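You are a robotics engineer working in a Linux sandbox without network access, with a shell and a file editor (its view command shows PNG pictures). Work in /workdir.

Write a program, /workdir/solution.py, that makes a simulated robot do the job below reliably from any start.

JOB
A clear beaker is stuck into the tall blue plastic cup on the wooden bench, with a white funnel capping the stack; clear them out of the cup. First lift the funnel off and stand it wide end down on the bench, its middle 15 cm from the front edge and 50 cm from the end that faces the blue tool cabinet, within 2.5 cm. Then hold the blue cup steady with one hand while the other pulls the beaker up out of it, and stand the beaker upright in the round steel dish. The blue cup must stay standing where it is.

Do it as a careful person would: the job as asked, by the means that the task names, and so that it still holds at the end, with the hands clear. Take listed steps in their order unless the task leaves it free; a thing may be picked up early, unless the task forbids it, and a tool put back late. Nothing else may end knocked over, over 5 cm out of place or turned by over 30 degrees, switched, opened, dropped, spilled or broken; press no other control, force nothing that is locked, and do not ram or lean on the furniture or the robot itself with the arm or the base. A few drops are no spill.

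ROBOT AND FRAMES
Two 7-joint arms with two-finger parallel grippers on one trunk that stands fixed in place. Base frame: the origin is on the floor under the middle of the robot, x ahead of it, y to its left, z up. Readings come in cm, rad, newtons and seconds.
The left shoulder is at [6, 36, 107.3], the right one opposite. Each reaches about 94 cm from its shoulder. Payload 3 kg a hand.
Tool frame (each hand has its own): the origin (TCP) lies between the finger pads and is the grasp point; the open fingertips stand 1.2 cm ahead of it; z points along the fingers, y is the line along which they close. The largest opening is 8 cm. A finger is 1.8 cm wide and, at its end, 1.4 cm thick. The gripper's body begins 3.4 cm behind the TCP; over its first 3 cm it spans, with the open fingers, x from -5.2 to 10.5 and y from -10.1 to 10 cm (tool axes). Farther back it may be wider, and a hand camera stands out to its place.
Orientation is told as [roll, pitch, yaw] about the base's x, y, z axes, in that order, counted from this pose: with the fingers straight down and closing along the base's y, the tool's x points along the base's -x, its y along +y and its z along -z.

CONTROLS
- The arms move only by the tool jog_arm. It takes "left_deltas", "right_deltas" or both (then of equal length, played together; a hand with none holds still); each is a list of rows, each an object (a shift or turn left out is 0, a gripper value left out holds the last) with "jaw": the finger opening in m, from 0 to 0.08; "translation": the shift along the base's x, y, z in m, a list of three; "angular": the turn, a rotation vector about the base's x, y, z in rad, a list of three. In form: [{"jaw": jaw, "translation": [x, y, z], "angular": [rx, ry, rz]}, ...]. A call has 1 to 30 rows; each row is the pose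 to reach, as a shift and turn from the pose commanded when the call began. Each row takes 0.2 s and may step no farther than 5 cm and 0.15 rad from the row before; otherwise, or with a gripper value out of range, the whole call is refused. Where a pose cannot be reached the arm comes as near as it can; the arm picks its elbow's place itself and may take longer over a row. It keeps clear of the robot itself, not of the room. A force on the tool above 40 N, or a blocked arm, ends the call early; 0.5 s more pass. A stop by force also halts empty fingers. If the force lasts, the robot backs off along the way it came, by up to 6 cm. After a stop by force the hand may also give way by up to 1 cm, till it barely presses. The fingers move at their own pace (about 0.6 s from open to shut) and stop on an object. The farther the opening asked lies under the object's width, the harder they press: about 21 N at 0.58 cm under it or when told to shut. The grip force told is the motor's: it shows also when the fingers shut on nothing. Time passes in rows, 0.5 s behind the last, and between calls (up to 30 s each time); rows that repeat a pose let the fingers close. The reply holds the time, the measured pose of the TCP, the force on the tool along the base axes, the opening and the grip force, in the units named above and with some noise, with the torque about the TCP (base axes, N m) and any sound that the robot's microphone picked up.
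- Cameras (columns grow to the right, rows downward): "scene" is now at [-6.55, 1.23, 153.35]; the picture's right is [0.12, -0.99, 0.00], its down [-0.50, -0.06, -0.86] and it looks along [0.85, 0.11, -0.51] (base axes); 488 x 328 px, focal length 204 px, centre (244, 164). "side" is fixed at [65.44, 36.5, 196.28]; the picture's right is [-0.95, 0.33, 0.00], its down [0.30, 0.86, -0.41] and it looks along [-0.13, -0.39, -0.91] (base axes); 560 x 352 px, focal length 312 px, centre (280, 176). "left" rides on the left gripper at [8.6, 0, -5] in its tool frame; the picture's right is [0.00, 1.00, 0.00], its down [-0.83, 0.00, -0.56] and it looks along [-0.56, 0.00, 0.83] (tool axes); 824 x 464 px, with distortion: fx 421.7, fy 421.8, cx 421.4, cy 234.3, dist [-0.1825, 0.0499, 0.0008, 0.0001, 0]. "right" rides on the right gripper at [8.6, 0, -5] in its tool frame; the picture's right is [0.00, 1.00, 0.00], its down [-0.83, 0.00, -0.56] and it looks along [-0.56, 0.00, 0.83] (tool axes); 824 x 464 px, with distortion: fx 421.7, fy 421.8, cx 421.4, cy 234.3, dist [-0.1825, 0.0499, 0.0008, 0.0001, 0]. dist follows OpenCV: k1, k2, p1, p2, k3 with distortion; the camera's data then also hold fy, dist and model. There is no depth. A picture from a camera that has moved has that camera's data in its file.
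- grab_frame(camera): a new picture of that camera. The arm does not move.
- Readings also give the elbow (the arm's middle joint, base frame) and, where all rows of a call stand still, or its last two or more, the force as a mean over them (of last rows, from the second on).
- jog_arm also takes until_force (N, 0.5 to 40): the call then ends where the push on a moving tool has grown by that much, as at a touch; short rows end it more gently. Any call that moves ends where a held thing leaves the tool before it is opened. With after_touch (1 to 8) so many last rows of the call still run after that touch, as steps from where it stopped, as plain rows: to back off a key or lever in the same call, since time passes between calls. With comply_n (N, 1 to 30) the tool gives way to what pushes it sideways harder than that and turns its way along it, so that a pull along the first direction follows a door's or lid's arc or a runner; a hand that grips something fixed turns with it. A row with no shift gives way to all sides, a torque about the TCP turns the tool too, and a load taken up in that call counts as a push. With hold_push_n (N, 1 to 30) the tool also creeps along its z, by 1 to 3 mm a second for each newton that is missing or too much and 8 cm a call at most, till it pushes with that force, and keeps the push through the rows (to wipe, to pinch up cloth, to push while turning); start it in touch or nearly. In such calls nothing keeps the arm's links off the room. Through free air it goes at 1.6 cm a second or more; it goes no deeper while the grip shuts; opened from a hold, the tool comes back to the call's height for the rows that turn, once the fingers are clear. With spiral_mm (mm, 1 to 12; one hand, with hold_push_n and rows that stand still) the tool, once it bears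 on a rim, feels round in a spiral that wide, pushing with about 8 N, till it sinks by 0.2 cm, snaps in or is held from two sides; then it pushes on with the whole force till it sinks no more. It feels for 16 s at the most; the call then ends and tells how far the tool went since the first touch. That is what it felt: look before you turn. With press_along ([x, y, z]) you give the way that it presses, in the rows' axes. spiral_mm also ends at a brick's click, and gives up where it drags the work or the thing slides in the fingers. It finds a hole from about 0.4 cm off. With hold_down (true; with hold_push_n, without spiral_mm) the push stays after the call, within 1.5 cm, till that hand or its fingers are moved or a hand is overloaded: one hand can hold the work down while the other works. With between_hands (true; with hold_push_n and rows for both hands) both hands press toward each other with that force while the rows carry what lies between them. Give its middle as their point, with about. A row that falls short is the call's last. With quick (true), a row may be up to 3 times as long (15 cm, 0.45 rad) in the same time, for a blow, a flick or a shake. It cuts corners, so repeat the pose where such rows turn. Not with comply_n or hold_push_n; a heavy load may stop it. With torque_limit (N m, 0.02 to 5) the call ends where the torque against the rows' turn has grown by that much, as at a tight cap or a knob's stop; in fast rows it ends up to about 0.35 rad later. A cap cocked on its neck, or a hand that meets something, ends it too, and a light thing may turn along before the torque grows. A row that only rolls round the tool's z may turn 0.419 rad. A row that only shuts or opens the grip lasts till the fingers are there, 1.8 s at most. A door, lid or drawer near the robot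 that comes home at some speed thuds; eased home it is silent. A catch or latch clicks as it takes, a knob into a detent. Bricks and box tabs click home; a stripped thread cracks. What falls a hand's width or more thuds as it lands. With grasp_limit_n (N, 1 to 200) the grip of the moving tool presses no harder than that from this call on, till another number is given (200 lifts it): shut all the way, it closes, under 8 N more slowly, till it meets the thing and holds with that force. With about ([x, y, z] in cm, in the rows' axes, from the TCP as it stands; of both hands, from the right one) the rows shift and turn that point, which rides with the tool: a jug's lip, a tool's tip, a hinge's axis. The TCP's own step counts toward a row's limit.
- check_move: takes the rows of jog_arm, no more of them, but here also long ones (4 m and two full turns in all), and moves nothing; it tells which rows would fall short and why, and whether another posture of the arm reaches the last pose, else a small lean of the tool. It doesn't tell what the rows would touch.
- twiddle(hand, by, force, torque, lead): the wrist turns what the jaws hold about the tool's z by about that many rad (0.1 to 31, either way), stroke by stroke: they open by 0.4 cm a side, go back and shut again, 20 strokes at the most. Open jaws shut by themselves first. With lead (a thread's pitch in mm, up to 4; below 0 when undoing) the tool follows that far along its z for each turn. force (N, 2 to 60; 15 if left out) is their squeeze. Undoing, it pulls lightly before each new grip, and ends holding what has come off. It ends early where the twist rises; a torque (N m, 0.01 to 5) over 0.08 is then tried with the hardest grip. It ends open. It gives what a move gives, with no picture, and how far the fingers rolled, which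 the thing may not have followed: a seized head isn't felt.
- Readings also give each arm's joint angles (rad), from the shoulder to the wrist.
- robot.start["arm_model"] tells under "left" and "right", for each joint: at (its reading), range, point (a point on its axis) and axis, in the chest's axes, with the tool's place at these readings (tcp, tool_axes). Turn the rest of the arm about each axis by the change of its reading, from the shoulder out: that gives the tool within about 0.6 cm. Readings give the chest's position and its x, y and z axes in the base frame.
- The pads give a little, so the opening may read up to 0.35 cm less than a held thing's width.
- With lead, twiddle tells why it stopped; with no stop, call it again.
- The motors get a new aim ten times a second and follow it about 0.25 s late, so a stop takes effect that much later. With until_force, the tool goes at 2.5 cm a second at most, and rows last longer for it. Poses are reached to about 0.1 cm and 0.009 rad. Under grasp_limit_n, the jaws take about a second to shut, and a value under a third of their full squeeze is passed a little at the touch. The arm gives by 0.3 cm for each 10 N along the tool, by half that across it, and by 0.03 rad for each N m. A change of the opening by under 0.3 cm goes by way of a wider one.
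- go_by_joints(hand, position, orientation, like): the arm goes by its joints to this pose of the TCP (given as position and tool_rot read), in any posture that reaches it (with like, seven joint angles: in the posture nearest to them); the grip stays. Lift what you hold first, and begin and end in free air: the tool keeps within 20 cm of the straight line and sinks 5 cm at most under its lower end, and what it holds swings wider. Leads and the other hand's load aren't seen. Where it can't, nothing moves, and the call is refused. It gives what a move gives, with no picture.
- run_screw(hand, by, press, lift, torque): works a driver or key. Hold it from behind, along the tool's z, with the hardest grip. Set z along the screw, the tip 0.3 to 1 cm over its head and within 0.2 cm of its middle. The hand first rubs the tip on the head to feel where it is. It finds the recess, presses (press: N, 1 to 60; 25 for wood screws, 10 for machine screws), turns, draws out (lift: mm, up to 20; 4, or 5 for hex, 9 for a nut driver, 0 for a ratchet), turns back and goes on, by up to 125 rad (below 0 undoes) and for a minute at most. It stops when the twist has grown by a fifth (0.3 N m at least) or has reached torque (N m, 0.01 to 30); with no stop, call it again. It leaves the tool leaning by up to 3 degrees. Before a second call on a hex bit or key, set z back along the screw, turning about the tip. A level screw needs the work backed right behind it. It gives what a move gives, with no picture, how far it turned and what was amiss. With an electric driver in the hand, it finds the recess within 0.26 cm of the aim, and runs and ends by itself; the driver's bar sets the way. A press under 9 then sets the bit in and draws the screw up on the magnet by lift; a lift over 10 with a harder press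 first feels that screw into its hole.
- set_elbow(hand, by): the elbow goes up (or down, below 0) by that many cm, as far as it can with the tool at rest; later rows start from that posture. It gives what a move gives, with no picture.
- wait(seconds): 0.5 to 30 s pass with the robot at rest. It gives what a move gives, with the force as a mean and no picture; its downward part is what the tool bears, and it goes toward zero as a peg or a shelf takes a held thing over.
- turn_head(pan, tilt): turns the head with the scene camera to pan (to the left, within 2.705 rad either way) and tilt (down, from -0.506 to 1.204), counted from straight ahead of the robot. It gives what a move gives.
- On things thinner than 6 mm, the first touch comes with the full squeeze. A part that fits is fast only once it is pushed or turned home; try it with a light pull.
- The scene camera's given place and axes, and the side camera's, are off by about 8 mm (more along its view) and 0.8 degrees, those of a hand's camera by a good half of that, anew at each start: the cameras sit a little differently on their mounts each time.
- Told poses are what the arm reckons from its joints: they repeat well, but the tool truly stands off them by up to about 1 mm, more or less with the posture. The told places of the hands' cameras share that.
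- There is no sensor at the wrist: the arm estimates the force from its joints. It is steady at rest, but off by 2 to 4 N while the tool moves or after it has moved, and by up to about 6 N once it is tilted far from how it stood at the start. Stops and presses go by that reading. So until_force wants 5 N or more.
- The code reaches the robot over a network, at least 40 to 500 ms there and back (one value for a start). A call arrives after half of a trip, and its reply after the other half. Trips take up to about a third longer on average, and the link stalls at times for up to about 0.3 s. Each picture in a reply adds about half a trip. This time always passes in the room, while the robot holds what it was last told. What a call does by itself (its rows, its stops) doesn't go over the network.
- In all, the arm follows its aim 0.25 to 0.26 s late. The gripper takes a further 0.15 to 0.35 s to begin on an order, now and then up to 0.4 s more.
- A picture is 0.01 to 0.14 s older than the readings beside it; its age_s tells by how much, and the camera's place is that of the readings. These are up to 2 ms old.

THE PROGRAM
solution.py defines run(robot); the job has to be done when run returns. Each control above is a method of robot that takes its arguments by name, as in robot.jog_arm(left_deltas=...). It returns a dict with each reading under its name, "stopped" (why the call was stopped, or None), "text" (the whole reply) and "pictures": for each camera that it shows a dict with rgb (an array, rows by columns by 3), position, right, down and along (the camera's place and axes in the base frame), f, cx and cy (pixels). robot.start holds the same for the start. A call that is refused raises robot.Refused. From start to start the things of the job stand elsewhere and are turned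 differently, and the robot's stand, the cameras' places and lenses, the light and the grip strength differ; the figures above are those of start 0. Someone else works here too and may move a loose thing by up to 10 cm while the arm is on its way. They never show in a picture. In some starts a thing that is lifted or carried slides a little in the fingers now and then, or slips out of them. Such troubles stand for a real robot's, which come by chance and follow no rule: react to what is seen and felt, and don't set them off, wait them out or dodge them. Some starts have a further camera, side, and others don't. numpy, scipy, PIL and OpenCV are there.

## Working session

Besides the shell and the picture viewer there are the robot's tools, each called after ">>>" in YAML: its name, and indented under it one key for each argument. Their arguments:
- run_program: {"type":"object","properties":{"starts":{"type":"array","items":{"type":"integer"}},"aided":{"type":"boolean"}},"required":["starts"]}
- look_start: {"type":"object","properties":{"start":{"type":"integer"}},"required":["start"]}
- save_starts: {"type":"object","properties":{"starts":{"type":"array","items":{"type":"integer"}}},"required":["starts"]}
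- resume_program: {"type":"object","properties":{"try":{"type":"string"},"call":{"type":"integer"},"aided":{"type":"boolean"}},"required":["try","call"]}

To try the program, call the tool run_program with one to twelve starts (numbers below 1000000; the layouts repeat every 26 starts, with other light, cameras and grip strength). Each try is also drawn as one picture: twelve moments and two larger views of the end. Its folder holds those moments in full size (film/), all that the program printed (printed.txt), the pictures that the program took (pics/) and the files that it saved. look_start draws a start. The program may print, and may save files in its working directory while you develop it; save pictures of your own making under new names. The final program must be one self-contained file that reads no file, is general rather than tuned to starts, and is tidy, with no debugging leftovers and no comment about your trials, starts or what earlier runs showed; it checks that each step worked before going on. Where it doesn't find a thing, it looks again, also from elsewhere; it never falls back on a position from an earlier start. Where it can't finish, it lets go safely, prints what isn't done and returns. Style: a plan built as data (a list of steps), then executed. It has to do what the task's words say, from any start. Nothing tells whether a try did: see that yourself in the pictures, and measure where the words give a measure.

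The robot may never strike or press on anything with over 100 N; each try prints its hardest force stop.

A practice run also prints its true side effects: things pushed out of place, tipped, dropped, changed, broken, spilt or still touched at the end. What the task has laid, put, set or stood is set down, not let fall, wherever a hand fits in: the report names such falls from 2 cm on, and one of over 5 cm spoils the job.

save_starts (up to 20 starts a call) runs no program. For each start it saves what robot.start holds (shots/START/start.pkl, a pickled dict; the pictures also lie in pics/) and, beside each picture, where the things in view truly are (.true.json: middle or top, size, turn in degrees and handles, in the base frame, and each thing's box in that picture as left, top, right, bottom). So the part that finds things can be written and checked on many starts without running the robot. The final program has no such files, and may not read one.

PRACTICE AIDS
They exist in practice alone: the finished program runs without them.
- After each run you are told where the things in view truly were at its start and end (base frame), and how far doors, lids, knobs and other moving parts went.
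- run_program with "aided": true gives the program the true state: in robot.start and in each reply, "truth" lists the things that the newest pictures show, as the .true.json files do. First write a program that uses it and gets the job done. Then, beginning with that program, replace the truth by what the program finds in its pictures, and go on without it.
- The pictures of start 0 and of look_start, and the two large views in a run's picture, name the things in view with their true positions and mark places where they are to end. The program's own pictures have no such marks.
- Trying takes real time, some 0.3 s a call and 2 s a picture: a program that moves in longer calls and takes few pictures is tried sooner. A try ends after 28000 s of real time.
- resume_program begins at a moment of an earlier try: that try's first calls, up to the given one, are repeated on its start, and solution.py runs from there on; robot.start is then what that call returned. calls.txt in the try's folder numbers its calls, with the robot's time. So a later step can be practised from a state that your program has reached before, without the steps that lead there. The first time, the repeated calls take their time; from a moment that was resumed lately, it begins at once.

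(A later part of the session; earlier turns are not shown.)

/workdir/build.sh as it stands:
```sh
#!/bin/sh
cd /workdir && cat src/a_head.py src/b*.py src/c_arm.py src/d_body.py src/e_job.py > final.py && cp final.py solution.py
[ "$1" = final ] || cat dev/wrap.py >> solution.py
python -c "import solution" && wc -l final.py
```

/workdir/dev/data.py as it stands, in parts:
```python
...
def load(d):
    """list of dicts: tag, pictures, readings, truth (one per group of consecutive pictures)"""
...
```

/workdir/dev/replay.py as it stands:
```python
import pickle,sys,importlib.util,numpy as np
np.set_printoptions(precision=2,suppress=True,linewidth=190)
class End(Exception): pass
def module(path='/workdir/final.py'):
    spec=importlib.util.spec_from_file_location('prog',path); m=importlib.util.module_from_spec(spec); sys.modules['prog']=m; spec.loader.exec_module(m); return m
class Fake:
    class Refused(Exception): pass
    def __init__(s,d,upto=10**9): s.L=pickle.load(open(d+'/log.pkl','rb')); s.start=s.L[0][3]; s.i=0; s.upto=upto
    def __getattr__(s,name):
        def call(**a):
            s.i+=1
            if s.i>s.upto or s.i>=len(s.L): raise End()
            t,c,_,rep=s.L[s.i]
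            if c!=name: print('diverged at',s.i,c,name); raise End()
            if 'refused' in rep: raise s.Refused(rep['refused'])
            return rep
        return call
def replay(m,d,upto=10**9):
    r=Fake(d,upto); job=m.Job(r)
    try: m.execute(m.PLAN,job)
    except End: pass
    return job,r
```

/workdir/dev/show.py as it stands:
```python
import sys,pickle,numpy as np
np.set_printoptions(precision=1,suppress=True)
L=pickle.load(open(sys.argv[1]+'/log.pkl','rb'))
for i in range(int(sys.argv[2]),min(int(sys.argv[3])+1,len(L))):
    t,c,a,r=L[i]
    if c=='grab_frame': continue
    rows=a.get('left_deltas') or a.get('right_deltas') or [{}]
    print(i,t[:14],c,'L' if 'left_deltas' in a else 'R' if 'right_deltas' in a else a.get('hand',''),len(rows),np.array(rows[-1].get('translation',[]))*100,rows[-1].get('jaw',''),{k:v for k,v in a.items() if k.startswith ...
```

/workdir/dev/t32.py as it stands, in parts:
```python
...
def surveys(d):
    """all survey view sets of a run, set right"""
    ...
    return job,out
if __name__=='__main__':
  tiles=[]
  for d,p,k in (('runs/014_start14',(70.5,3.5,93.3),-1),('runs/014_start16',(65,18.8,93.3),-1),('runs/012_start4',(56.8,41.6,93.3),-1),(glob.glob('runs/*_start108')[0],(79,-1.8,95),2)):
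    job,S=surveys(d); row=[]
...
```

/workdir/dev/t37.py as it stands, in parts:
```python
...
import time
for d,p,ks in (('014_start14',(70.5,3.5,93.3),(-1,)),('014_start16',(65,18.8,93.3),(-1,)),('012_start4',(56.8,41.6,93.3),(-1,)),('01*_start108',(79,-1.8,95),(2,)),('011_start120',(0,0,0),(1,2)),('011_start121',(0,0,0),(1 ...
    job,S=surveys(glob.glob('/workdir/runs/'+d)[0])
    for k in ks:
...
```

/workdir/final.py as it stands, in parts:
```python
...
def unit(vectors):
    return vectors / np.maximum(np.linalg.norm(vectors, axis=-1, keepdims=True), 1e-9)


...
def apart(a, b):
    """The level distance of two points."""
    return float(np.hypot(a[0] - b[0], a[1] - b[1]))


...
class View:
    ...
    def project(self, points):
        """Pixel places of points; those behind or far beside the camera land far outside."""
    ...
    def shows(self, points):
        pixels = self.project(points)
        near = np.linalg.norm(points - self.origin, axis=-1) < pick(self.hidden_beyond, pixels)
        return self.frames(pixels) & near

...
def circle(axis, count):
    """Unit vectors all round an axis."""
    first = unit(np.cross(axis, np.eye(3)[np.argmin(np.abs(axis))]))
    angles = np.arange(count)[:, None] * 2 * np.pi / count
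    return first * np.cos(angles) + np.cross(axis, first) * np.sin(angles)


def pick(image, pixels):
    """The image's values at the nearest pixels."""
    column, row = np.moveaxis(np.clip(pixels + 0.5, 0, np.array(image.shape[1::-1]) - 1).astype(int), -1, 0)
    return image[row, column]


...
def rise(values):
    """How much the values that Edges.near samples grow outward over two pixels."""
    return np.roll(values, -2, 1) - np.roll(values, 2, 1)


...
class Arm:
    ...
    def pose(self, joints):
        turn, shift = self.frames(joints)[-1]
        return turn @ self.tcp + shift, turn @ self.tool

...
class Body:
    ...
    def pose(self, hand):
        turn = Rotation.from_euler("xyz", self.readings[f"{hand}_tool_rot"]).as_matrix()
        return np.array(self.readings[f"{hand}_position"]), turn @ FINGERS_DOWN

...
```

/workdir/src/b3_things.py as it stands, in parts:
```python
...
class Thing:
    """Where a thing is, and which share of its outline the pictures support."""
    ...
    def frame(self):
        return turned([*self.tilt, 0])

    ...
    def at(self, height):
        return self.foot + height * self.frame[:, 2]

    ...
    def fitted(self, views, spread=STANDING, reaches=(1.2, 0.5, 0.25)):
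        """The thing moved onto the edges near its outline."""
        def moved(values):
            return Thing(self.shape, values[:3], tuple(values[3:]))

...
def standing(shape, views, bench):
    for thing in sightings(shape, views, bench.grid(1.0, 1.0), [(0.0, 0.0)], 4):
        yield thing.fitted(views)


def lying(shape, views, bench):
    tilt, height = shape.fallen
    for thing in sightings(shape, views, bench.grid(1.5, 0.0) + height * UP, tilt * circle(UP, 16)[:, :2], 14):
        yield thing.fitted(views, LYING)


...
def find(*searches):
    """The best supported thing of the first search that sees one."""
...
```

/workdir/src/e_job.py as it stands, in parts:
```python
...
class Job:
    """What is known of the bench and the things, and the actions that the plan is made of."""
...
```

>>> run_program:
  starts: [14,16,20,21,22,23]

```text
start 14: the program ran to its end; ended at 142 s after 81 calls; force stops 0; side effects: beaker was dropped, not set down; lab beaker was let fall 8 cm into its place; picture: runs/015_start14/film.png
truly, at the start (base frame, cm): funnel middle [75.1, 0.0, 115.2], turned 97.0 degrees; water cup middle [75.2, -1.0, 97.5], turned 97.0 degrees; lab beaker middle [75.2, -1.2, 107.3], turned 97.0 degrees; steel dish middle [61.5, 15.6, 93.0], turned -126.0 degrees
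truly, at the end (base frame, cm): funnel middle [64.1, -24.1, 96.2], turned 97.0 degrees; side bench top top [81.5, 0.0, 90.0], turned -90.0 degrees; water cup middle [75.2, -0.9, 97.5], turned 97.0 degrees; lab beaker middle [62.1, 15.0, 95.1], turned 101.0 degrees; steel dish middle [61.6, 15.4, 93.0], turned -127.0 degrees
truly, parts that move: spray bottle trigger turns from 0 (shut) to 20 (open) degrees: -0 at the start, -0 to -0 on the way, -0 at the end; right side bench drawer slides from 0 (shut) to 415 (open) mm: 0 at the start, 0 to 0 on the way, 0 at the end; torch switch slides from 0 (shut) to 10 (open) mm: 0 at the start, 0 to 0 on the way, 0 at the end; left side bench drawer slides from 0 (shut) to 415 (open) mm: 0 at the start, 0 to 0 on the way, 0 at the end
Could not stand the beaker in the dish: the beaker has left the fingers.
Done: the funnel stands on its place and the beaker in the dish.

start 16: the program ran to its end; ended at 280 s after 130 calls; force stops 0; side effects: beaker tipped; picture: runs/015_start16/film.png
truly, at the start (base frame, cm): funnel middle [68.3, 2.4, 115.2], turned -178.0 degrees; side bench top top [81.5, 0.0, 90.0], turned -90.0 degrees; water cup middle [69.3, 2.5, 97.5], turned -178.0 degrees; lab beaker middle [69.5, 2.5, 107.3], turned -178.0 degrees; steel dish middle [55.1, 33.6, 93.0], turned -167.0 degrees
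truly, at the end (base frame, cm): funnel middle [63.1, -25.8, 96.2], turned -176.0 degrees; side bench top top [81.5, 0.0, 90.0], turned -90.0 degrees; water cup middle [69.4, 2.5, 97.5], turned -178.0 degrees; lab beaker middle [55.1, 33.7, 95.1], turned -71.0 degrees; steel dish middle [55.1, 33.5, 93.0], turned -167.0 degrees
truly, parts that move: spray bottle trigger turns from 0 (shut) to 20 (open) degrees: -0 at the start, -0 to -0 on the way, -0 at the end; right side bench drawer slides from 0 (shut) to 415 (open) mm: 0 at the start, 0 to 0 on the way, 0 at the end; torch switch slides from 0 (shut) to 10 (open) mm: 0 at the start, 0 to 0 on the way, 0 at the end; left side bench drawer slides from 0 (shut) to 415 (open) mm: 0 at the start, 0 to 0 on the way, 0 at the end
Could not confirm the funnel's place: the funnel does not stand where it should.
Could not stand the beaker in the dish: the beaker has left the fingers.
Could not grip the beaker: no way was found to take the beaker.
Done: the funnel stands on its place and the beaker in the dish.

start 20: the program ran to its end; ended at 189 s after 86 calls; force stops 0; side effects: none; picture: runs/015_start20/film.png
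truly, at the start (base frame, cm): funnel middle [59.8, 17.2, 115.2], turned -19.0 degrees; side bench top top [81.5, -5.0, 90.0], turned -90.0 degrees; water cup middle [58.8, 17.5, 97.5], turned -19.0 degrees; lab beaker middle [58.6, 17.5, 107.3], turned -19.0 degrees; steel dish middle [71.4, 39.6, 93.0], turned 12.0 degrees
truly, at the end (base frame, cm): funnel middle [64.9, -30.7, 96.2], turned -19.0 degrees; side bench top top [81.5, -5.0, 90.0], turned -90.0 degrees; water cup middle [58.8, 17.5, 97.5], turned -19.0 degrees; lab beaker middle [71.4, 39.7, 95.1], turned -31.0 degrees; steel dish middle [71.4, 39.6, 93.0], turned 12.0 degrees
truly, parts that move: left side bench drawer slides from 0 (shut) to 415 (open) mm: 0 at the start, 0 to 0 on the way, 0 at the end; right side bench drawer slides from 0 (shut) to 415 (open) mm: 0 at the start, 0 to 0 on the way, 0 at the end; torch switch slides from 0 (shut) to 10 (open) mm: 0 at the start, 0 to 0 on the way, 0 at the end
Could not stand the beaker in the dish: the beaker has left the fingers.
Done: the funnel stands on its place and the beaker in the dish.

start 21: the program ran to its end; ended at 296 s after 130 calls; force stops 0; side effects: none; picture: runs/015_start21/film.png
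truly, at the start (base frame, cm): funnel middle [92.0, 4.9, 115.2], turned 67.0 degrees; side bench top top [86.5, -5.0, 90.0], turned -90.0 degrees; water cup middle [91.6, 4.0, 97.5], turned 67.0 degrees; lab beaker middle [91.5, 3.8, 107.3], turned 67.0 degrees; steel dish middle [71.3, 32.4, 93.0], turned -44.0 degrees
truly, at the end (base frame, cm): funnel middle [69.7, -29.1, 96.2], turned 67.0 degrees; side bench top top [86.5, -5.0, 90.0], turned -90.0 degrees; water cup middle [91.7, 4.0, 97.5], turned 67.0 degrees; lab beaker middle [71.4, 31.9, 95.1], turned 70.0 degrees; steel dish middle [71.3, 32.4, 93.0], turned -44.0 degrees
truly, parts that move: spray bottle trigger turns from 0 (shut) to 20 (open) degrees: -0 at the start, -0 to -0 on the way, -0 at the end; right side bench drawer slides from 0 (shut) to 415 (open) mm: 0 at the start, 0 to 0 on the way, 0 at the end; torch switch slides from 0 (shut) to 10 (open) mm: 0 at the start, 0 to 0 on the way, 0 at the end; left side bench drawer slides from 0 (shut) to 415 (open) mm: 0 at the start, 0 to 0 on the way, 0 at the end
Could not stand the beaker in the dish: the beaker has left the fingers.
Could not grip the beaker: no way was found to take the beaker.
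Could not grip the beaker: no way was found to take the beaker.
Could not grip the beaker: no way was found to take the beaker.
Done: the funnel stands on its place and the beaker in the dish.

start 22: the program ran to its end; ended at 427 s after 221 calls; force stops 0; side effects: beaker tipped; beaker was dropped, not set down; lab beaker was let fall 11 cm into its place; picture: runs/015_start22/film.png
truly, at the start (base frame, cm): funnel middle [69.2, 13.0, 115.2], turned -35.0 degrees; side bench top top [86.5, 0.0, 90.0], turned -90.0 degrees; water cup middle [68.4, 13.6, 97.5], turned -35.0 degrees; lab beaker middle [68.3, 13.7, 107.3], turned -35.0 degrees; steel dish middle [82.3, 39.9, 93.0], turned -179.0 degrees
truly, at the end (base frame, cm): funnel middle [69.3, -26.2, 96.2], turned -81.0 degrees; side bench top top [86.5, 0.0, 90.0], turned -90.0 degrees; water cup middle [68.4, 13.7, 97.5], turned -35.0 degrees; lab beaker middle [82.4, 40.4, 94.6], turned -45.0 degrees; steel dish middle [82.6, 40.4, 93.0], turned -179.0 degrees
truly, parts that move: right side bench drawer slides from 0 (shut) to 415 (open) mm: 0 at the start, 0 to 0 on the way, 0 at the end; torch switch slides from 0 (shut) to 10 (open) mm: 0 at the start, 0 to 0 on the way, 0 at the end; spray bottle trigger turns from 0 (shut) to 20 (open) degrees: -0 at the start, -0 to -0 on the way, -0 at the end; left side bench drawer slides from 0 (shut) to 415 (open) mm: 0 at the start, 0 to 0 on the way, 0 at the end
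Could not confirm the funnel's place: the funnel does not stand where it should.
Could not stand the beaker in the dish: the beaker has left the fingers.
Could not confirm the funnel's place: the beaker was not found.
Could not find the things: the beaker was not found.
Could not find the things: the beaker was not found.
Could not confirm the funnel's place: the beaker was not found.
Could not find the things: the beaker was not found.
Could not find the things: the beaker was not found.
Not done: standing the beaker in its place.

start 23: the program ran to its end; ended at 261 s after 115 calls; force stops 0; side effects: beaker tipped; picture: runs/015_start23/film.png
truly, at the start (base frame, cm): funnel middle [63.2, -13.1, 115.2], turned 175.0 degrees; side bench top top [81.5, 0.0, 90.0], turned -90.0 degrees; water cup middle [64.2, -13.2, 97.5], turned 175.0 degrees; lab beaker middle [64.4, -13.2, 107.3], turned 175.0 degrees; steel dish middle [60.1, 17.0, 93.0], turned -94.0 degrees
truly, at the end (base frame, cm): funnel middle [63.0, -25.7, 96.2], turned 175.0 degrees; side bench top top [81.5, 0.0, 90.0], turned -90.0 degrees; water cup middle [64.2, -13.2, 97.5], turned 175.0 degrees; lab beaker middle [58.8, 18.5, 95.1], turned -33.0 degrees; steel dish middle [59.0, 18.1, 93.0], turned -93.0 degrees
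truly, parts that move: spray bottle trigger turns from 0 (shut) to 20 (open) degrees: -0 at the start, -0 to -0 on the way, -0 at the end; torch switch slides from 0 (shut) to 10 (open) mm: 0 at the start, 0 to 0 on the way, 0 at the end; right side bench drawer slides from 0 (shut) to 415 (open) mm: 0 at the start, 0 to 0 on the way, 0 at the end; left side bench drawer slides from 0 (shut) to 415 (open) mm: 0 at the start, 0 to 0 on the way, 0 at the end
Could not stand the beaker in the dish: the beaker has left the fingers.
Could not pull the beaker out: the beaker has left the fingers.
Done: the funnel stands on its place and the beaker in the dish.
```

```bash
cd /workdir && for n in 16 22 23 21 20; do echo == $n; grep -E "FAULT|SETBACK|move (beaker|funnel)|^#.*(find|confirm)" -A0 runs/015_start$n/out.txt | grep -v "^--" | grep -v "^#" | cut -c1-110 | head -8; grep -A1 -E "^#.*(find|confirm)" runs/015_start$n/out.txt | grep -o "funnel\[[^]]*\]/[0-9./]* beaker\[[^]]*\]/[0-9./]*" | uniq | sed -n '2,6p'; done; python dev/show.py runs/015_start16 18 23 | cut -c1-190
```

```text
== 16
    move funnel left cost 0.49 {'dip': 58.7, 'heading': -35.5, 'camera': -0.7, 'turn': -19.7}
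    SETBACK the funnel does not stand where it should
    move funnel right cost 0.35 {'dip': 57.6, 'heading': 107.4, 'camera': 0.5, 'turn': -7.4}
    move beaker right cost 0.68 {'dip': 64.5, 'heading': 43.3, 'camera': -0.4, 'turn': 6.6}
    FAULT drop at [ 58.41  25.72 109.3 ]
    SETBACK the beaker has left the fingers
    SETBACK no way was found to take the beaker
    move beaker left cost 1.96 {'dip': 36.4, 'heading': 110.7, 'camera': -0.7, 'turn': 20.3}
funnel[ 61.47 -18.69  89.98]/0/0.83 beaker[ 69.43   2.35 102.44]/0/0.00
funnel[ 64.33 -25.78  90.  ]/0/0.85 beaker[ 69.42   2.46 102.55]/0/0.00
funnel[ 64.33 -25.71  89.96]/0/0.84 beaker[68.22 10.69 93.3 ]/87/0.54
funnel[ 64.33 -25.71  89.97]/0/0.84 beaker[64.35 19.39 93.27]/87/0.52
funnel[ 64.33 -25.72  89.96]/0/0.84 beaker[68.15 10.63 93.36]/88/0.55
== 22
    move funnel left cost 0.61 {'dip': 48.9, 'heading': 19.8, 'camera': 0.8, 'turn': -48.7}
    SETBACK the funnel does not stand where it should
    move funnel right cost 0.38 {'dip': 55.8, 'heading': 100.8, 'camera': 0.6, 'turn': -5.9}
    move beaker left cost 0.48 {'dip': 75.1, 'heading': -17.5, 'camera': -0.7, 'turn': 12.2}
    FAULT drop at [ 79.69  35.25 108.31]
    SETBACK the beaker has left the fingers
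    SETBACK the beaker was not found
    SETBACK the beaker was not found
funnel[ 68.41 -17.25  90.09]/0/0.81 beaker[ 68.35  13.58 102.59]/0/0.00
funnel[ 69.11 -25.23  90.14]/0/0.81 beaker[ 68.38  13.49 102.6 ]/0/0.00
funnel[ 69.11 -25.16  90.14]/0/0.83 beaker[ 98.46 -33.15  93.52]/95/0.43
funnel[ 69.17 -25.21  90.02]/0/0.84 beaker[103.35 -30.66  93.14]/91/0.36
== 23
    move funnel right cost 0.46 {'dip': 63.8, 'heading': 22.3, 'camera': -0.3, 'turn': -3.4}
    move beaker right cost 0.53 {'dip': 76.0, 'heading': 13.5, 'camera': -1.0, 'turn': 32.3}
    FAULT drop at [ 61.5    5.34 110.84]
    SETBACK the beaker has left the fingers
    move beaker left cost 0.53 {'dip': 78.3, 'heading': -67.9, 'camera': -0.4, 'turn': 17.7}
    SETBACK the beaker has left the fingers
    move beaker left cost 2.41 {'dip': 35.2, 'heading': -201.5, 'camera': 0.1, 'turn': 86.9}
funnel[ 64.07 -25.75  90.09]/0/0.76 beaker[ 64.22 -13.25 102.55]/0/0.00
funnel[ 63.96 -25.74  90.09]/0/0.79 beaker[61.77  5.44 90.19]/0/0.65
funnel[ 63.96 -25.75  90.08]/0/0.78 beaker[61.76  5.44 90.19]/0/0.69
funnel[ 63.94 -25.75  90.11]/0/0.79 beaker[75.62  6.43 93.81]/90/0.55
funnel[ 63.93 -25.75  90.12]/0/0.79 beaker[75.61  6.38 93.84]/91/0.56
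== 21
    move funnel left cost 1.64 {'dip': 22.4, 'heading': -16.2, 'camera': 1.0, 'turn': 3.4}
    move beaker left cost 1.99 {'dip': 36.0, 'heading': -10.7, 'camera': 0.2, 'turn': 55.6}
    FAULT drop at [ 82.49  15.86 113.95]
    SETBACK the beaker has left the fingers
    SETBACK no way was found to take the beaker
    SETBACK no way was found to take the beaker
    SETBACK no way was found to take the beaker
    move beaker left cost 4.06 {'dip': 31.2, 'heading': -60.5, 'camera': -0.1, 'turn': -47.6}
funnel[ 69.39 -29.91  90.01]/0/0.83 beaker[ 91.54   4.09 102.59]/0/0.00
funnel[ 69.43 -29.96  90.04]/0/0.82 beaker[83.46 10.93 93.37]/87/0.53
funnel[ 69.43 -29.96  90.05]/0/0.83 beaker[82.57 10.79 93.69]/91/0.50
funnel[ 69.43 -29.96  90.04]/0/0.83 beaker[83.4  10.94 93.38]/87/0.51
funnel[ 69.43 -29.96  90.04]/0/0.82 beaker[83.5  10.97 93.35]/87/0.52
== 20
    move funnel right cost 0.56 {'dip': 63.1, 'heading': 42.5, 'camera': -1.0, 'turn': -37.5}
    move beaker left cost 0.39 {'dip': 69.0, 'heading': -67.4, 'camera': -0.1, 'turn': 19.1}
    FAULT drop at [ 65.53  29.68 112.47]
    SETBACK the beaker has left the fingers
    move beaker left cost 0.71 {'dip': 75.6, 'heading': -97.9, 'camera': -0.8, 'turn': 29.3}
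funnel[ 64.14 -30.3   90.01]/0/0.86 beaker[ 58.82  17.56 102.55]/0/0.00
funnel[ 64.03 -30.3   90.1 ]/0/0.91 beaker[65.76 29.55 90.03]/0/0.49
funnel[ 64.04 -30.3   90.1 ]/0/0.91 beaker[65.58 29.49 90.05]/0/0.50
funnel[ 64.05 -30.3   90.07]/0/0.90 beaker[71.51 39.74 90.51]/1/0.56
18 stand the funn jog_arm L 7 [-1.9 -9.7  0. ]  {} | [ 67.5  -8.2 124.9] F[0.4 0.2 1.1] w1.63 g38.0 | [ 34. -42. 138.] F[ 0.3 -1.1 -1.4] w7.99 g0.2 
19 stand the funn jog_arm L 2 [-0.4 -1.9 -1. ]  {} | [ 67.1 -10.1 124. ] F[-0.2  0.4  1.9] w1.63 g38.4 | [ 34. -42. 138.] F[ 0.4 -0.9 -0.6] w7.99 g0.1 
20 stand the funn jog_arm L 17 [ -3.  -15.5 -21.5]  {} | [ 64.1 -25.7 102.4] F[-0.8  0.3  1.7] w1.63 g38.0 | [ 34. -42. 138.] F[0.2 0.6 2.4] w7.99 g0.2 
21 stand the funn jog_arm L 11 [ 0.  0. -4.]  {'until_force': 6} | [ 64.2 -25.6 100.3] F[-1.4 -1.2  2.4] w1.63 g38.0 | [ 34. -42. 138.] F[0.8 0.5 1.8] w7.99 g0.0 stopped in row 8 (left hand)
22 stand the funn jog_arm L 1 [] 0.08 {} | [ 64.2 -25.6 100.3] F[-1.6  0.   1.1] w7.99 g0.1 | [ 34. -42. 138.] F[0.  0.1 2.4] w7.99 g0.0 
23 stand the funn jog_arm L 11 [-4.3  3.1  8.5]  {} | [ 59.9 -22.6 108.8] F[0.1 0.1 0.3] w7.99 g0.0 | [ 34. -42. 138.] F[-0.5  1.   1.5] w7.99 g0.0 
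```

```bash
cd /workdir && python dev/show.py runs/015_start16 24 27 | cut -c1-170; python dev/show.py runs/015_start22 20 27 | cut -c1-170; ls runs/015_start16/film | head -14 | tr '\n' ' '; sed -n 20,28p runs/015_start16/calls.txt | cut -c1-100; python - <<'EOF'
import sys; sys.path.insert(0,'/workdir/dev')
from replay import *
m=module()
for d,i0 in (('runs/015_start16',23),('runs/015_start22',None)):
    r=Fake(d); job=m.Job(r); L=r.L; arm=job.body.arms['left']
    i0=max(i for i in range(35) if L[i][0].startswith('stand the f'))
    for i in range(i0+1,i0+4):
        if L[i][1]!='go_by_joints': continue
        q0,q1=(np.array(L[k][3]['left_joint angles']) for k in (i-1,i))
        print(d,i,'like',np.array(L[i][2]['like']),'got',q1); print(arm.pose(np.linspace(q0,q1,6))[0].round(0).tolist())
EOF
```

```text
24 confirm the fu go_by_joints left 1 []  {} | [ 60.3  16.1 131.4] F[-1.6 -1.1  1.6] w7.99 g0.0 | [ 34. -42. 138.] F[-0.7  0.8  1.2] w7.99 g0.1 
25 confirm the fu go_by_joints left 1 []  {} | [ 34.   42.  138.1] F[ 0.5 -1.   1.3] w7.99 g0.0 | [ 34. -42. 138.] F[ 0.7 -0.9  1.6] w7.99 g0.0 
26 confirm the fu turn_head  1 []  {} | [ 34.  42. 138.] F[-0.3 -1.   1.4] w7.99 g0.0 | [ 34. -42. 138.] F[-0.2 -0.8  0.5] w7.99 g0.1 
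27 confirm the fu wait  1 []  {} | [ 34.  42. 138.] F[-0.2 -1.1  1.4] w7.99 g0.0 | [ 34. -42. 138.] F[ 0.1 -0.5  0.4] w7.99 g0.1 
20 stand the funn jog_arm L 11 [ 0.  0. -4.]  {'until_force': 6} | [ 69.1 -25.2 100.4] F[-0.5 -1.1 -1.4] w1.65 g29.2 | [ 34. -42. 138.] F[-1.3  1.3  1.1] w7.99 g0.0 stopp
21 stand the funn jog_arm L 1 [] 0.08 {} | [ 69.1 -25.2 100.4] F[-1.3 -1.  -4. ] w7.97 g0.0 | [ 34. -42. 138.] F[-1.2  0.8  0.4] w7.99 g0.2 
22 stand the funn jog_arm L 11 [-6.   2.9  7.5]  {} | [ 63.2 -22.3 108. ] F[-1.6 -1.4 -3.2] w7.97 g0.1 | [ 34. -42. 138.] F[-0.5  0.2  0.5] w7.99 g0.0 
23 confirm the fu go_by_joints left 1 []  {} | [ 63.1  18.2 132. ] F[-2.8 -0.1 -2.7] w7.97 g0.0 | [ 34. -42. 138.] F[1.2 0.6 0.5] w7.99 g0.1 
24 confirm the fu go_by_joints left 1 []  {} | [ 33.9  42.  138. ] F[-1.  -1.  -2.4] w7.97 g0.0 | [ 34. -42. 138.] F[0.  0.2 1.4] w7.99 g0.0 
25 confirm the fu turn_head  1 []  {} | [ 34.1  41.9 138. ] F[-0.9 -1.3 -1.4] w7.97 g0.1 | [ 34. -42. 138.] F[0.2 0.6 1.3] w7.99 g0.1 
26 confirm the fu wait  1 []  {} | [ 34.1  41.9 138. ] F[-1.1 -1.6 -1.4] w7.97 g0.1 | [ 34. -42. 138.] F[0.2 0.5 1.3] w7.99 g0.0 
00_0s.png 01_21s.png 02_40s.png 03_60s.png 04_82s.png 05_95s.png 06_124s.png 07_153s.png 08_189s.png 09_218s.png 10_260s.png 11_280s.png 20 40.0 s jog_arm
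21 42.4 s jog_arm
22 44.1 s jog_arm
23 47.0 s jog_arm
24 49.0 s go_by_joints
25 51.1 s go_by_joints
26 52.3 s turn_head
27 53.5 s wait
28 53.6 s grab_frame
runs/015_start16 24 like [ 0.5  -0.15 -0.11  1.74 -0.13  1.18  0.03] got [ 0.56 -0.15 -0.17  1.74 -0.13  1.18  0.03]
[[60.0, -23.0, 109.0], [62.0, -15.0, 114.0], [64.0, -8.0, 120.0], [64.0, 0.0, 124.0], [63.0, 8.0, 128.0], [60.0, 16.0, 131.0]]
runs/015_start16 25 like [ 0.15 -0.83 -0.19  2.   -0.09  1.75 -0.27] got [ 0.14 -0.83 -0.19  2.   -0.09  1.75 -0.28]
[[60.0, 16.0, 131.0], [57.0, 23.0, 134.0], [52.0, 29.0, 136.0], [47.0, 35.0, 137.0], [40.0, 39.0, 138.0], [34.0, 42.0, 138.0]]
runs/015_start22 23 like [ 0.44 -0.12 -0.05  1.73 -0.34  1.12 -1.32] got [ 0.52 -0.12 -0.13  1.73 -0.36  1.12 -1.31]
[[63.0, -22.0, 108.0], [66.0, -15.0, 114.0], [68.0, -7.0, 119.0], [68.0, 2.0, 124.0], [66.0, 10.0, 129.0], [63.0, 18.0, 132.0]]
runs/015_start22 24 like [ 0.15 -0.83 -0.19  2.   -0.09  1.75 -0.28] got [ 0.13 -0.83 -0.19  2.01 -0.09  1.74 -0.28]
[[63.0, 18.0, 132.0], [59.0, 25.0, 135.0], [53.0, 31.0, 136.0], [47.0, 36.0, 138.0], [41.0, 40.0, 138.0], [34.0, 42.0, 138.0]]
```

```bash
cd /workdir && python - <<'EOF'
import pickle
L=pickle.load(open('runs/015_start16/log.pkl','rb'))
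calls=[(c,a) for t,c,a,r in L[22:26]]
import numpy as np
src=f'''CALLS={calls!r}
def run(robot):
    def where():
        r=robot.grab_frame(camera="scene")
        print([(t.get("name"),t.get("middle")) for t in r["truth"] if "funnel" in str(t.get("name"))] if isinstance(r["truth"],list) else str(r["truth"])[:300])
    where()
    for c,a in CALLS:
        getattr(robot,c)(**a); where()
'''
open('solution.py','w').write(src)
EOF
python -c "import solution"; grep -n "" runs/015_start16/calls.txt | sed -n 1,2p
```

```text
1:1 2.7 s jog_arm
2:2 5.8 s jog_arm
```

>>> resume_program:
  try: "015_start16"
  call: 21
  aided: true

```text
start 16: the program ran to its end; ended at 53 s after 9 calls; force stops 0; side effects: none; picture: runs/016_start16/film.png
truly, at the start (base frame, cm): funnel middle [68.3, 2.4, 115.2], turned -178.0 degrees; side bench top top [81.5, 0.0, 90.0], turned -90.0 degrees; water cup middle [69.3, 2.5, 97.5], turned -178.0 degrees; lab beaker middle [69.5, 2.5, 107.3], turned -178.0 degrees; steel dish middle [55.1, 33.6, 93.0], turned -167.0 degrees
truly, at the end (base frame, cm): funnel middle [60.3, -18.7, 96.2], turned -175.0 degrees; side bench top top [81.5, 0.0, 90.0], turned -90.0 degrees; water cup middle [69.3, 2.5, 97.5], turned -178.0 degrees; lab beaker middle [69.5, 2.5, 107.3], turned -178.0 degrees; steel dish middle [55.1, 33.6, 93.0], turned -167.0 degrees
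truly, parts that move: spray bottle trigger turns from 0 (shut) to 20 (open) degrees: -0 at the start, -0 to -0 on the way, -0 at the end; right side bench drawer slides from 0 (shut) to 415 (open) mm: 0 at the start, 0 to 0 on the way, 0 at the end; torch switch slides from 0 (shut) to 10 (open) mm: 0 at the start, 0 to 0 on the way, 0 at the end
[('funnel', None)]
[('funnel', None)]
[('funnel', None)]
[('funnel', None)]
[('funnel', None)]
```

```bash
cd /workdir && ls runs/016_start16/pics | tr '\n' ' '; python - <<'EOF'
import cv2,glob,numpy as np
fs=sorted(glob.glob('runs/016_start16/pics/*scene.png'))[-5:]
cv2.imwrite('dev/moved.png',np.hstack([cv2.resize(cv2.imread(f)[60:220,250:390],None,fx=1.8,fy=1.8,interpolation=cv2.INTER_CUBIC) for f in fs]))
EOF
```

```text
028_scene.json 028_scene.png 030_scene.json 030_scene.png 032_scene.json 032_scene.png 034_scene.json 034_scene.png 036_scene.json 036_scene.png 
```

View /workdir/dev/moved.png

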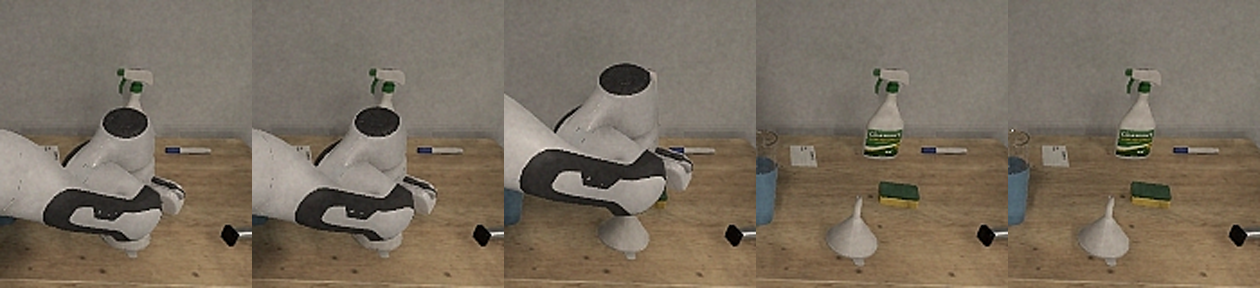

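```bash
cd /workdir && python - <<'EOF'
import pickle
L=pickle.load(open('runs/015_start16/log.pkl','rb'))
calls=[('jog_arm',{'left_deltas':[{'translation':[0,0,0.02*k]} for k in range(1,11)]})]+[(c,a) for t,c,a,r in L[24:26]]
src=f'''CALLS={calls!r}
def run(robot):
    for c,a in CALLS:
        getattr(robot,c)(**a)
        r=robot.grab_frame(camera="scene")
        print(c,[str(t)[:110] for t in r["truth"] if "funnel" in str(t.get("name"))])
'''
open('solution.py','w').write(src)
EOF
```

```text
(no output)
```

>>> resume_program:
  try: "015_start16"
  call: 23
  aided: true

```text
start 16: the program ran to its end; ended at 56 s after 6 calls; force stops 0; side effects: none; picture: runs/017_start16/film.png
truly, at the start (base frame, cm): funnel middle [68.3, 2.4, 115.2], turned -178.0 degrees; side bench top top [81.5, 0.0, 90.0], turned -90.0 degrees; water cup middle [69.3, 2.5, 97.5], turned -178.0 degrees; lab beaker middle [69.5, 2.5, 107.3], turned -178.0 degrees; steel dish middle [55.1, 33.6, 93.0], turned -167.0 degrees
truly, at the end (base frame, cm): funnel middle [60.3, -18.6, 96.2], turned -175.0 degrees; side bench top top [81.5, 0.0, 90.0], turned -90.0 degrees; water cup middle [69.3, 2.5, 97.5], turned -178.0 degrees; lab beaker middle [69.5, 2.5, 107.3], turned -178.0 degrees; steel dish middle [55.1, 33.6, 93.0], turned -167.0 degrees
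truly, parts that move: right side bench drawer slides from 0 (shut) to 415 (open) mm: 0 at the start, 0 to 0 on the way, 0 at the end; torch switch slides from 0 (shut) to 10 (open) mm: 0 at the start, 0 to 0 on the way, 0 at the end; spray bottle trigger turns from 0 (shut) to 20 (open) degrees: -0 at the start, -0 to -0 on the way, -0 at the end
jog_arm ["{'name': 'funnel', 'centre': [60.3, -18.6, 96.2], 'size': [13.5, 11.5, 12.5], 'yaw': -175.0, 'tilt': 0, 'foot_"]
go_by_joints ["{'name': 'funnel', 'centre': [60.3, -18.6, 96.2], 'size': [13.5, 11.5, 12.5], 'yaw': -175.0, 'tilt': 0, 'foot_"]
go_by_joints ["{'name': 'funnel', 'centre': [60.3, -18.6, 96.2], 'size': [13.5, 11.5, 12.5], 'yaw': -175.0, 'tilt': 0, 'foot_"]
```

```bash
cd /workdir && ./build.sh >/dev/null; cd dev && cat > t38.py <<'EOF'
from t32 import *
from dataclasses import replace
# run, survey index, a point nearer to the true mouth than to the true bottom
C=[('014_start14',-1,(60,15)),('014_start16',-1,(60,30)),('012_start4',-1,(40,41)),('015_start16',3,(70,5)),('015_start16',5,(70,5)),('015_start23',4,(75.6,6.4)),('015_start21',2,None),('015_start21',5,None)]
def ring(r,z): return replace(m.BEAKER,profile=((r,z-0.01),(r,z)))
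if __name__=='__main__':
  for d,k,p in C:
    job,S=surveys('/workdir/runs/'+d); V=S[k][2]
    g=max(m.lying(m.GLASS,V,job.bench),key=lambda t:t.support)
    ends=[g,m.Thing(m.GLASS,g.at(9.5),tuple(np.array(g.tilt)-np.pi*m.unit(np.array(g.tilt))))]
    ends.sort(key=lambda t: m.apart(t.at(9.5),p) if p else -m.apart(t.at(9.5),(83.5,10.9)))
    print(d,k,round(g.support,2),*[nm+' '+' '.join(f'{replace(e,shape=ring(r,9.4)).fitted(V,np.array([.5,.5,.1,.05,.05]),(0.5,0.25)).support:.2f}'[1:] for r in (2.8,2.95,3.1,3.25,3.45,3.6)) for nm,e in zip(('| mouth','| bottom'),ends)])
  for d in ('015_start16','015_start23','015_start20','015_start21','011_start120','011_start121','011_start118'):
    job,S=surveys('/workdir/runs/'+d); V=S[-1][2]; dish=m.find(m.standing(m.DISH,V,job.bench))
    print(d,' '.join(f'{m.Thing(ring(r,9.4),dish.at(.35)).fitted(V,m.PERCHED).support:.2f}'[1:] for r in (2.8,2.95,3.1,3.25,3.45,3.6)))
EOF
python t38.py
```

```text
014_start14 -1 0.61 | mouth .37 .30 .38 .38 .39 .39 | bottom .30 .24 .15 .20 .24 .21
014_start16 -1 0.68 | mouth .44 .43 .56 .51 .53 .48 | bottom .25 .28 .36 .41 .40 .28
012_start4 -1 0.8 | mouth .43 .54 .51 .69 .82 .72 | bottom .31 .32 .32 .32 .33 .31
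015_start16 3 0.36 | mouth .06 .07 .09 .09 .08 .09 | bottom .03 .07 .12 .17 .16 .16
015_start16 5 0.66 | mouth .26 .28 .29 .36 .40 .35 | bottom .40 .50 .50 .51 .58 .53
015_start23 4 0.81 | mouth .09 .08 .09 .11 .12 .13 | bottom .29 .26 .30 .32 .36 .30
015_start21 2 0.59 | mouth .30 .35 .41 .46 .50 .48 | bottom .33 .32 .33 .32 .36 .39
015_start21 5 0.61 | mouth .30 .33 .39 .46 .49 .49 | bottom .30 .28 .29 .34 .33 .36
015_start16 .45 .44 .43 .50 .52 .48
015_start23 .30 .33 .31 .34 .37 .36
015_start20 .39 .41 .45 .47 .56 .54
015_start21 .45 .45 .53 .62 .67 .61
011_start120 .38 .40 .42 .39 .56 .55
011_start121 .45 .41 .55 .62 .61 .58
011_start118 .38 .39 .46 .59 .67 .60
```

```bash
cd /workdir/dev && cat > t39.py <<'EOF'
from t38 import *
def clearness(t,h,V):
    disc=t.at(h)+np.concatenate([r*m.circle(t.frame[:,2],16) for r in (0.8,1.6,2.4)]); out=[]
    for v in V:
        w=m.pick(v.warmth,v.project(disc)); ok=v.shows(disc)&(w>0.45)
        out.append((np.median(w[ok]) if ok.sum()>8 else np.nan, abs(m.unit(t.at(h)-v.origin)@t.frame[:,2])))
    return np.array(out)
for d,k,p in C+[('015_start16',4,(70,5)),('015_start23',5,(75.6,6.4)),('015_start23',2,'s'),('015_start20',2,'s')]:
    job,S=surveys('/workdir/runs/'+d); V=S[k][2]
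    g=max((m.standing if p=='s' else m.lying)(m.GLASS,V,job.bench),key=lambda t:t.support)
    ends=[g,m.Thing(m.GLASS,g.at(9.5),tuple(np.array(g.tilt)-np.pi*m.unit(np.array(g.tilt))))]
    if p!='s': ends.sort(key=lambda t: m.apart(t.at(9.5),p) if p else -m.apart(t.at(9.5),(83.5,10.9)))
    a,b=clearness(ends[0],9.3,V),clearness(ends[0],0.2,V)
    print(d,k,round(g.support,2),g.at(4.75),'mouth-bottom',a[:,0]-b[:,0],'cos',a[:,1],b[:,1])
EOF
python t39.py
```

```text
014_start14 -1 0.61 [70.57  3.76 93.58] mouth-bottom [  nan -0.09   nan] cos [0.76 0.13 0.47] [0.8  0.02 0.53]
014_start16 -1 0.68 [65.01 18.64 93.48] mouth-bottom [-0.2  -0.13  0.1 ] cos [0.46 0.55 0.02] [0.56 0.48 0.11]
012_start4 -1 0.8 [56.67 41.55 93.66] mouth-bottom [0.22  nan 0.21] cos [0.47 0.35 0.68] [0.59 0.43 0.72]
015_start16 3 0.36 [107.42  20.78  92.54] mouth-bottom [0.02  nan 0.06] cos [0.05 0.78 0.45] [0.14 0.81 0.5 ]
015_start16 5 0.66 [66.04 14.96 93.53] mouth-bottom [ 0.08 -0.01 -0.16] cos [0.61 0.45 0.15] [0.52 0.53 0.06]
015_start23 4 0.81 [70.81  6.32 93.77] mouth-bottom [0.01 0.22 0.05] cos [0.62 0.58 0.79] [0.54 0.5  0.75]
015_start21 2 0.59 [83.1   6.2  93.59] mouth-bottom [ 0.1  -0.07  0.13] cos [0.42 0.6  0.1 ] [0.32 0.66 0.18]
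015_start21 5 0.61 [83.14  6.24 93.57] mouth-bottom [ 0.11 -0.06  0.13] cos [0.42 0.6  0.1 ] [0.32 0.66 0.18]
015_start16 4 0.67 [66.07 14.93 93.56] mouth-bottom [ 0.07  0.01 -0.09] cos [0.58 0.49 0.11] [0.49 0.56 0.02]
015_start23 5 0.81 [70.8   6.32 93.78] mouth-bottom [0.02 0.23 0.05] cos [0.62 0.57 0.79] [0.54 0.5  0.75]
015_start23 2 0.59 [61.77  5.44 94.94] mouth-bottom [ 0.18 -0.08  0.17] cos [0.61 0.55 0.62] [0.68 0.63 0.68]
015_start20 2 0.43 [65.76 29.55 94.78] mouth-bottom [0.2   nan 0.09] cos [0.69 0.45 0.57] [0.76 0.52 0.63]
```

```bash
cd /workdir && for n in 16 23 21 20; do echo $n $(grep -o "beaker:[a-z]*:[0-9.]*" runs/015_start$n/out.txt | uniq); done; cat runs/0{09,10,11,12,14}*/out.txt | grep -o "beaker:[a-z]*:[0-9.]*" | uniq | cut -d: -f3 | sort -n | tr '\n' ' '; n=$(grep -n "pull the beaker" runs/015_start23/out.txt | sed -n 2p | sed 's/.*#\([0-9]*\).*/\1/'); echo; python dev/show.py runs/015_start23 $((n-1)) $((n+1)) | cut -c1-200; cd dev; cat > t40.py <<'EOF'
from t38 import *
tiles=[]
for d,k,p in (('015_start23',2,(61.8,5.4,94.9)),('015_start20',2,(65.8,29.5,94.8))):
    job,S=surveys('/workdir/runs/'+d); row=[]
    for v in S[k][2][:2]:
        x,y=v.project(np.array(p)).astype(int); r=50
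        im=cv2.copyMakeBorder(v.picture['rgb'],99,99,99,99,0)[y+99-r:y+99+r,x+99-r:x+99+r].astype(float); im=np.clip((im-np.median(im))*2+128,0,255).astype(np.uint8)
        tiles.append(cv2.resize(im,(280,280),interpolation=cv2.INTER_CUBIC))
cv2.imwrite('lying3.png',np.hstack(tiles)[...,::-1])
EOF
python t40.py
```

```text
16 beaker:right:6.88 beaker:left:6.77
23 beaker:right:6.87 beaker:left:7.02 beaker:left:6.66
21 beaker:left:7.18 beaker:left:7.01
20 beaker:left:6.88 beaker:left:7.14
6.81 6.81 6.83 6.85 6.85 6.86 6.86 6.88 6.89 6.91 6.91 6.94 6.95 6.96 6.96 6.97 6.97 6.98 6.99 7.0 7.0 7.0 7.01 7.01 7.01 7.01 7.02 7.02 7.02 7.03 7.04 7.04 7.04 7.05 7.06 7.06 7.1 7.16 7.23 7.23 7.26 7.28 
72 grip the beake jog_arm L 12 [ 0.7 -1.7 -8.8]  {'until_force': 9} | [61.7  5.6 97.3] F[ 2.1  0.4 -0.6] w8.01 g0.1 | [ 34. -42. 138.] F[1.6 1.  0.1] w8.01 g0.1 
73 grip the beake jog_arm L 1 [] 0.0 {} | [61.7  5.6 97.3] F[ 1.8  0.2 -0.7] w7.02 g29.0 | [ 34. -42. 138.] F[2.  1.  0.5] w8.01 g0.0 
74 pull the beake jog_arm L 17 [0.  0.  8.3]  {} | [ 61.7   5.6 105.4] F[ 2.   1.5 -1.8] w0.0 g22.7 | [ 34. -42. 138.] F[-1.1 -0.4  0.4] w8.01 g0.1 stopped in row 17 (left hand): the held thing left t
```

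View /workdir/dev/lying3.png

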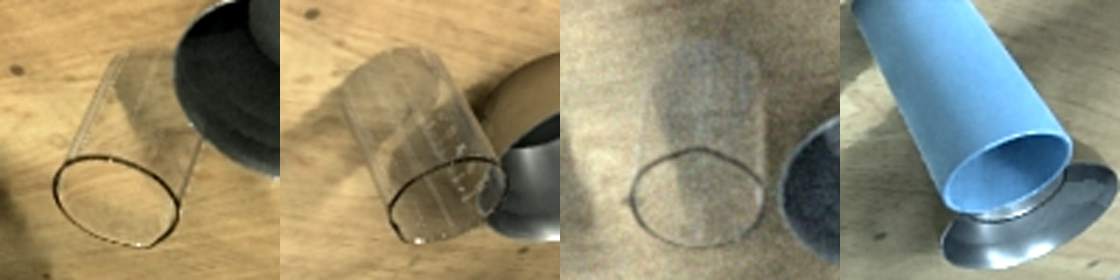

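```bash
cd /workdir/dev && cat > t41.py <<'EOF'
from t38 import *
C2=[('014_start14',-1,(60,15)),('014_start14',-2,(60,15)),('014_start16',-1,(70,5)),('014_start16',-3,(70,5)),('012_start4',-1,(40,41)),('015_start16',4,(70,5)),('015_start16',5,(70,5)),('015_start16',6,(70,5)),('015_start23',4,(75.6,6.4)),('015_start23',5,(75.6,6.4)),('015_start21',2,None),('015_start21',3,None),('015_start21',5,None),('015_start23',2,'s'),('015_start20',2,'s')]
def step(t,V,d=0.6):
    """warmth just inside the end ring less that just beyond it, along the arc that lies over the body"""
    out=[]
    for v in V:
        sp=m.circle(t.frame[:,2],40); ring=t.at(9.4)+3.4*sp; sight=m.unit(t.at(9.4)-v.origin); c=sight@t.frame[:,2]
        inward=m.unit(-t.frame[:,2]+c*sight)
        arc=ring[(sp@sight)*np.sign(c)>0.45*np.sqrt(1-c*c)]
        a,b=(m.pick(v.warmth,v.project(arc[:,None]+np.array([s*k for k in (0.7,1,1.3)])[:,None]*inward)) for s in (-d,d))
        ok=(np.minimum(a,b)>0.45)&v.shows(arc)[:,None]
        out.append((np.clip(a-b,-.3,.3)*ok).mean()*(abs(c)>0.22))
    return np.array(out)
if __name__=='__main__':
  for d,k,p in C2:
    job,S=surveys('/workdir/runs/'+d); V=S[k][2]
    g=max((m.standing if p=='s' else m.lying)(m.GLASS,V,job.bench),key=lambda t:t.support)
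    if g.support<.42: print(d,k,'none'); continue
    ends=[g,m.Thing(m.GLASS,g.at(9.5),tuple(np.array(g.tilt)-np.pi*m.unit(np.array(g.tilt))))]
    if p!='s': ends.sort(key=lambda t: m.apart(t.at(9.5),p) if p else -m.apart(t.at(9.5),(83.5,10.9)))
    mouth=replace(m.BEAKER,edge=lambda l,t:-m.rise(t/l)/0.12*(np.roll(t/l,-4,1)>0.45))
    print(d[4:],k,step(ends[0],V),step(ends[1],V),[round(float(replace(e,shape=mouth).fitted(V,np.array([.3,.3,.1,.02,.02]),(0.4,)).support),2) for e in ends])
EOF
python t41.py
```

```text
start14 -1 [0.11 0.   0.09] [-0.    0.   -0.02] [0.25, 0.19]
start14 -2 [0.1  0.   0.09] [-0.01  0.   -0.05] [0.26, 0.2]
start16 -1 [0.09 0.05 0.  ] [0.03 0.03 0.  ] [0.33, 0.19]
start16 -3 [0.1  0.05 0.  ] [0.02 0.06 0.  ] [0.36, 0.29]
start4 -1 [0.19 0.03 0.11] [-0.01 -0.1   0.01] [0.43, 0.01]
start16 4 [0.1  0.06 0.  ] [0.12 0.07 0.  ] [0.29, 0.4]
start16 5 [0.13 0.08 0.  ] [0.11 0.1  0.  ] [0.23, 0.42]
start16 6 [0.08 0.03 0.  ] [0.09 0.06 0.  ] [0.33, 0.38]
start23 4 [0.12 0.07 0.06] [ 0.04 -0.09  0.04] [0.27, 0.15]
start23 5 [0.11 0.07 0.06] [ 0.04 -0.09  0.04] [0.26, 0.19]
start21 2 [0.09 0.04 0.  ] [0.05 0.09 0.  ] [0.21, 0.15]
start21 3 [0.07 0.05 0.  ] [0.05 0.09 0.  ] [0.2, 0.12]
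start21 5 [0.1  0.05 0.  ] [0.04 0.08 0.  ] [0.17, 0.13]
start23 2 [0.08 0.05 0.03] [-0.08 -0.   -0.05] [0.47, 0.01]
start20 2 [0.03 0.   0.05] [-0.06  0.   -0.  ] [0.19, 0.02]
```

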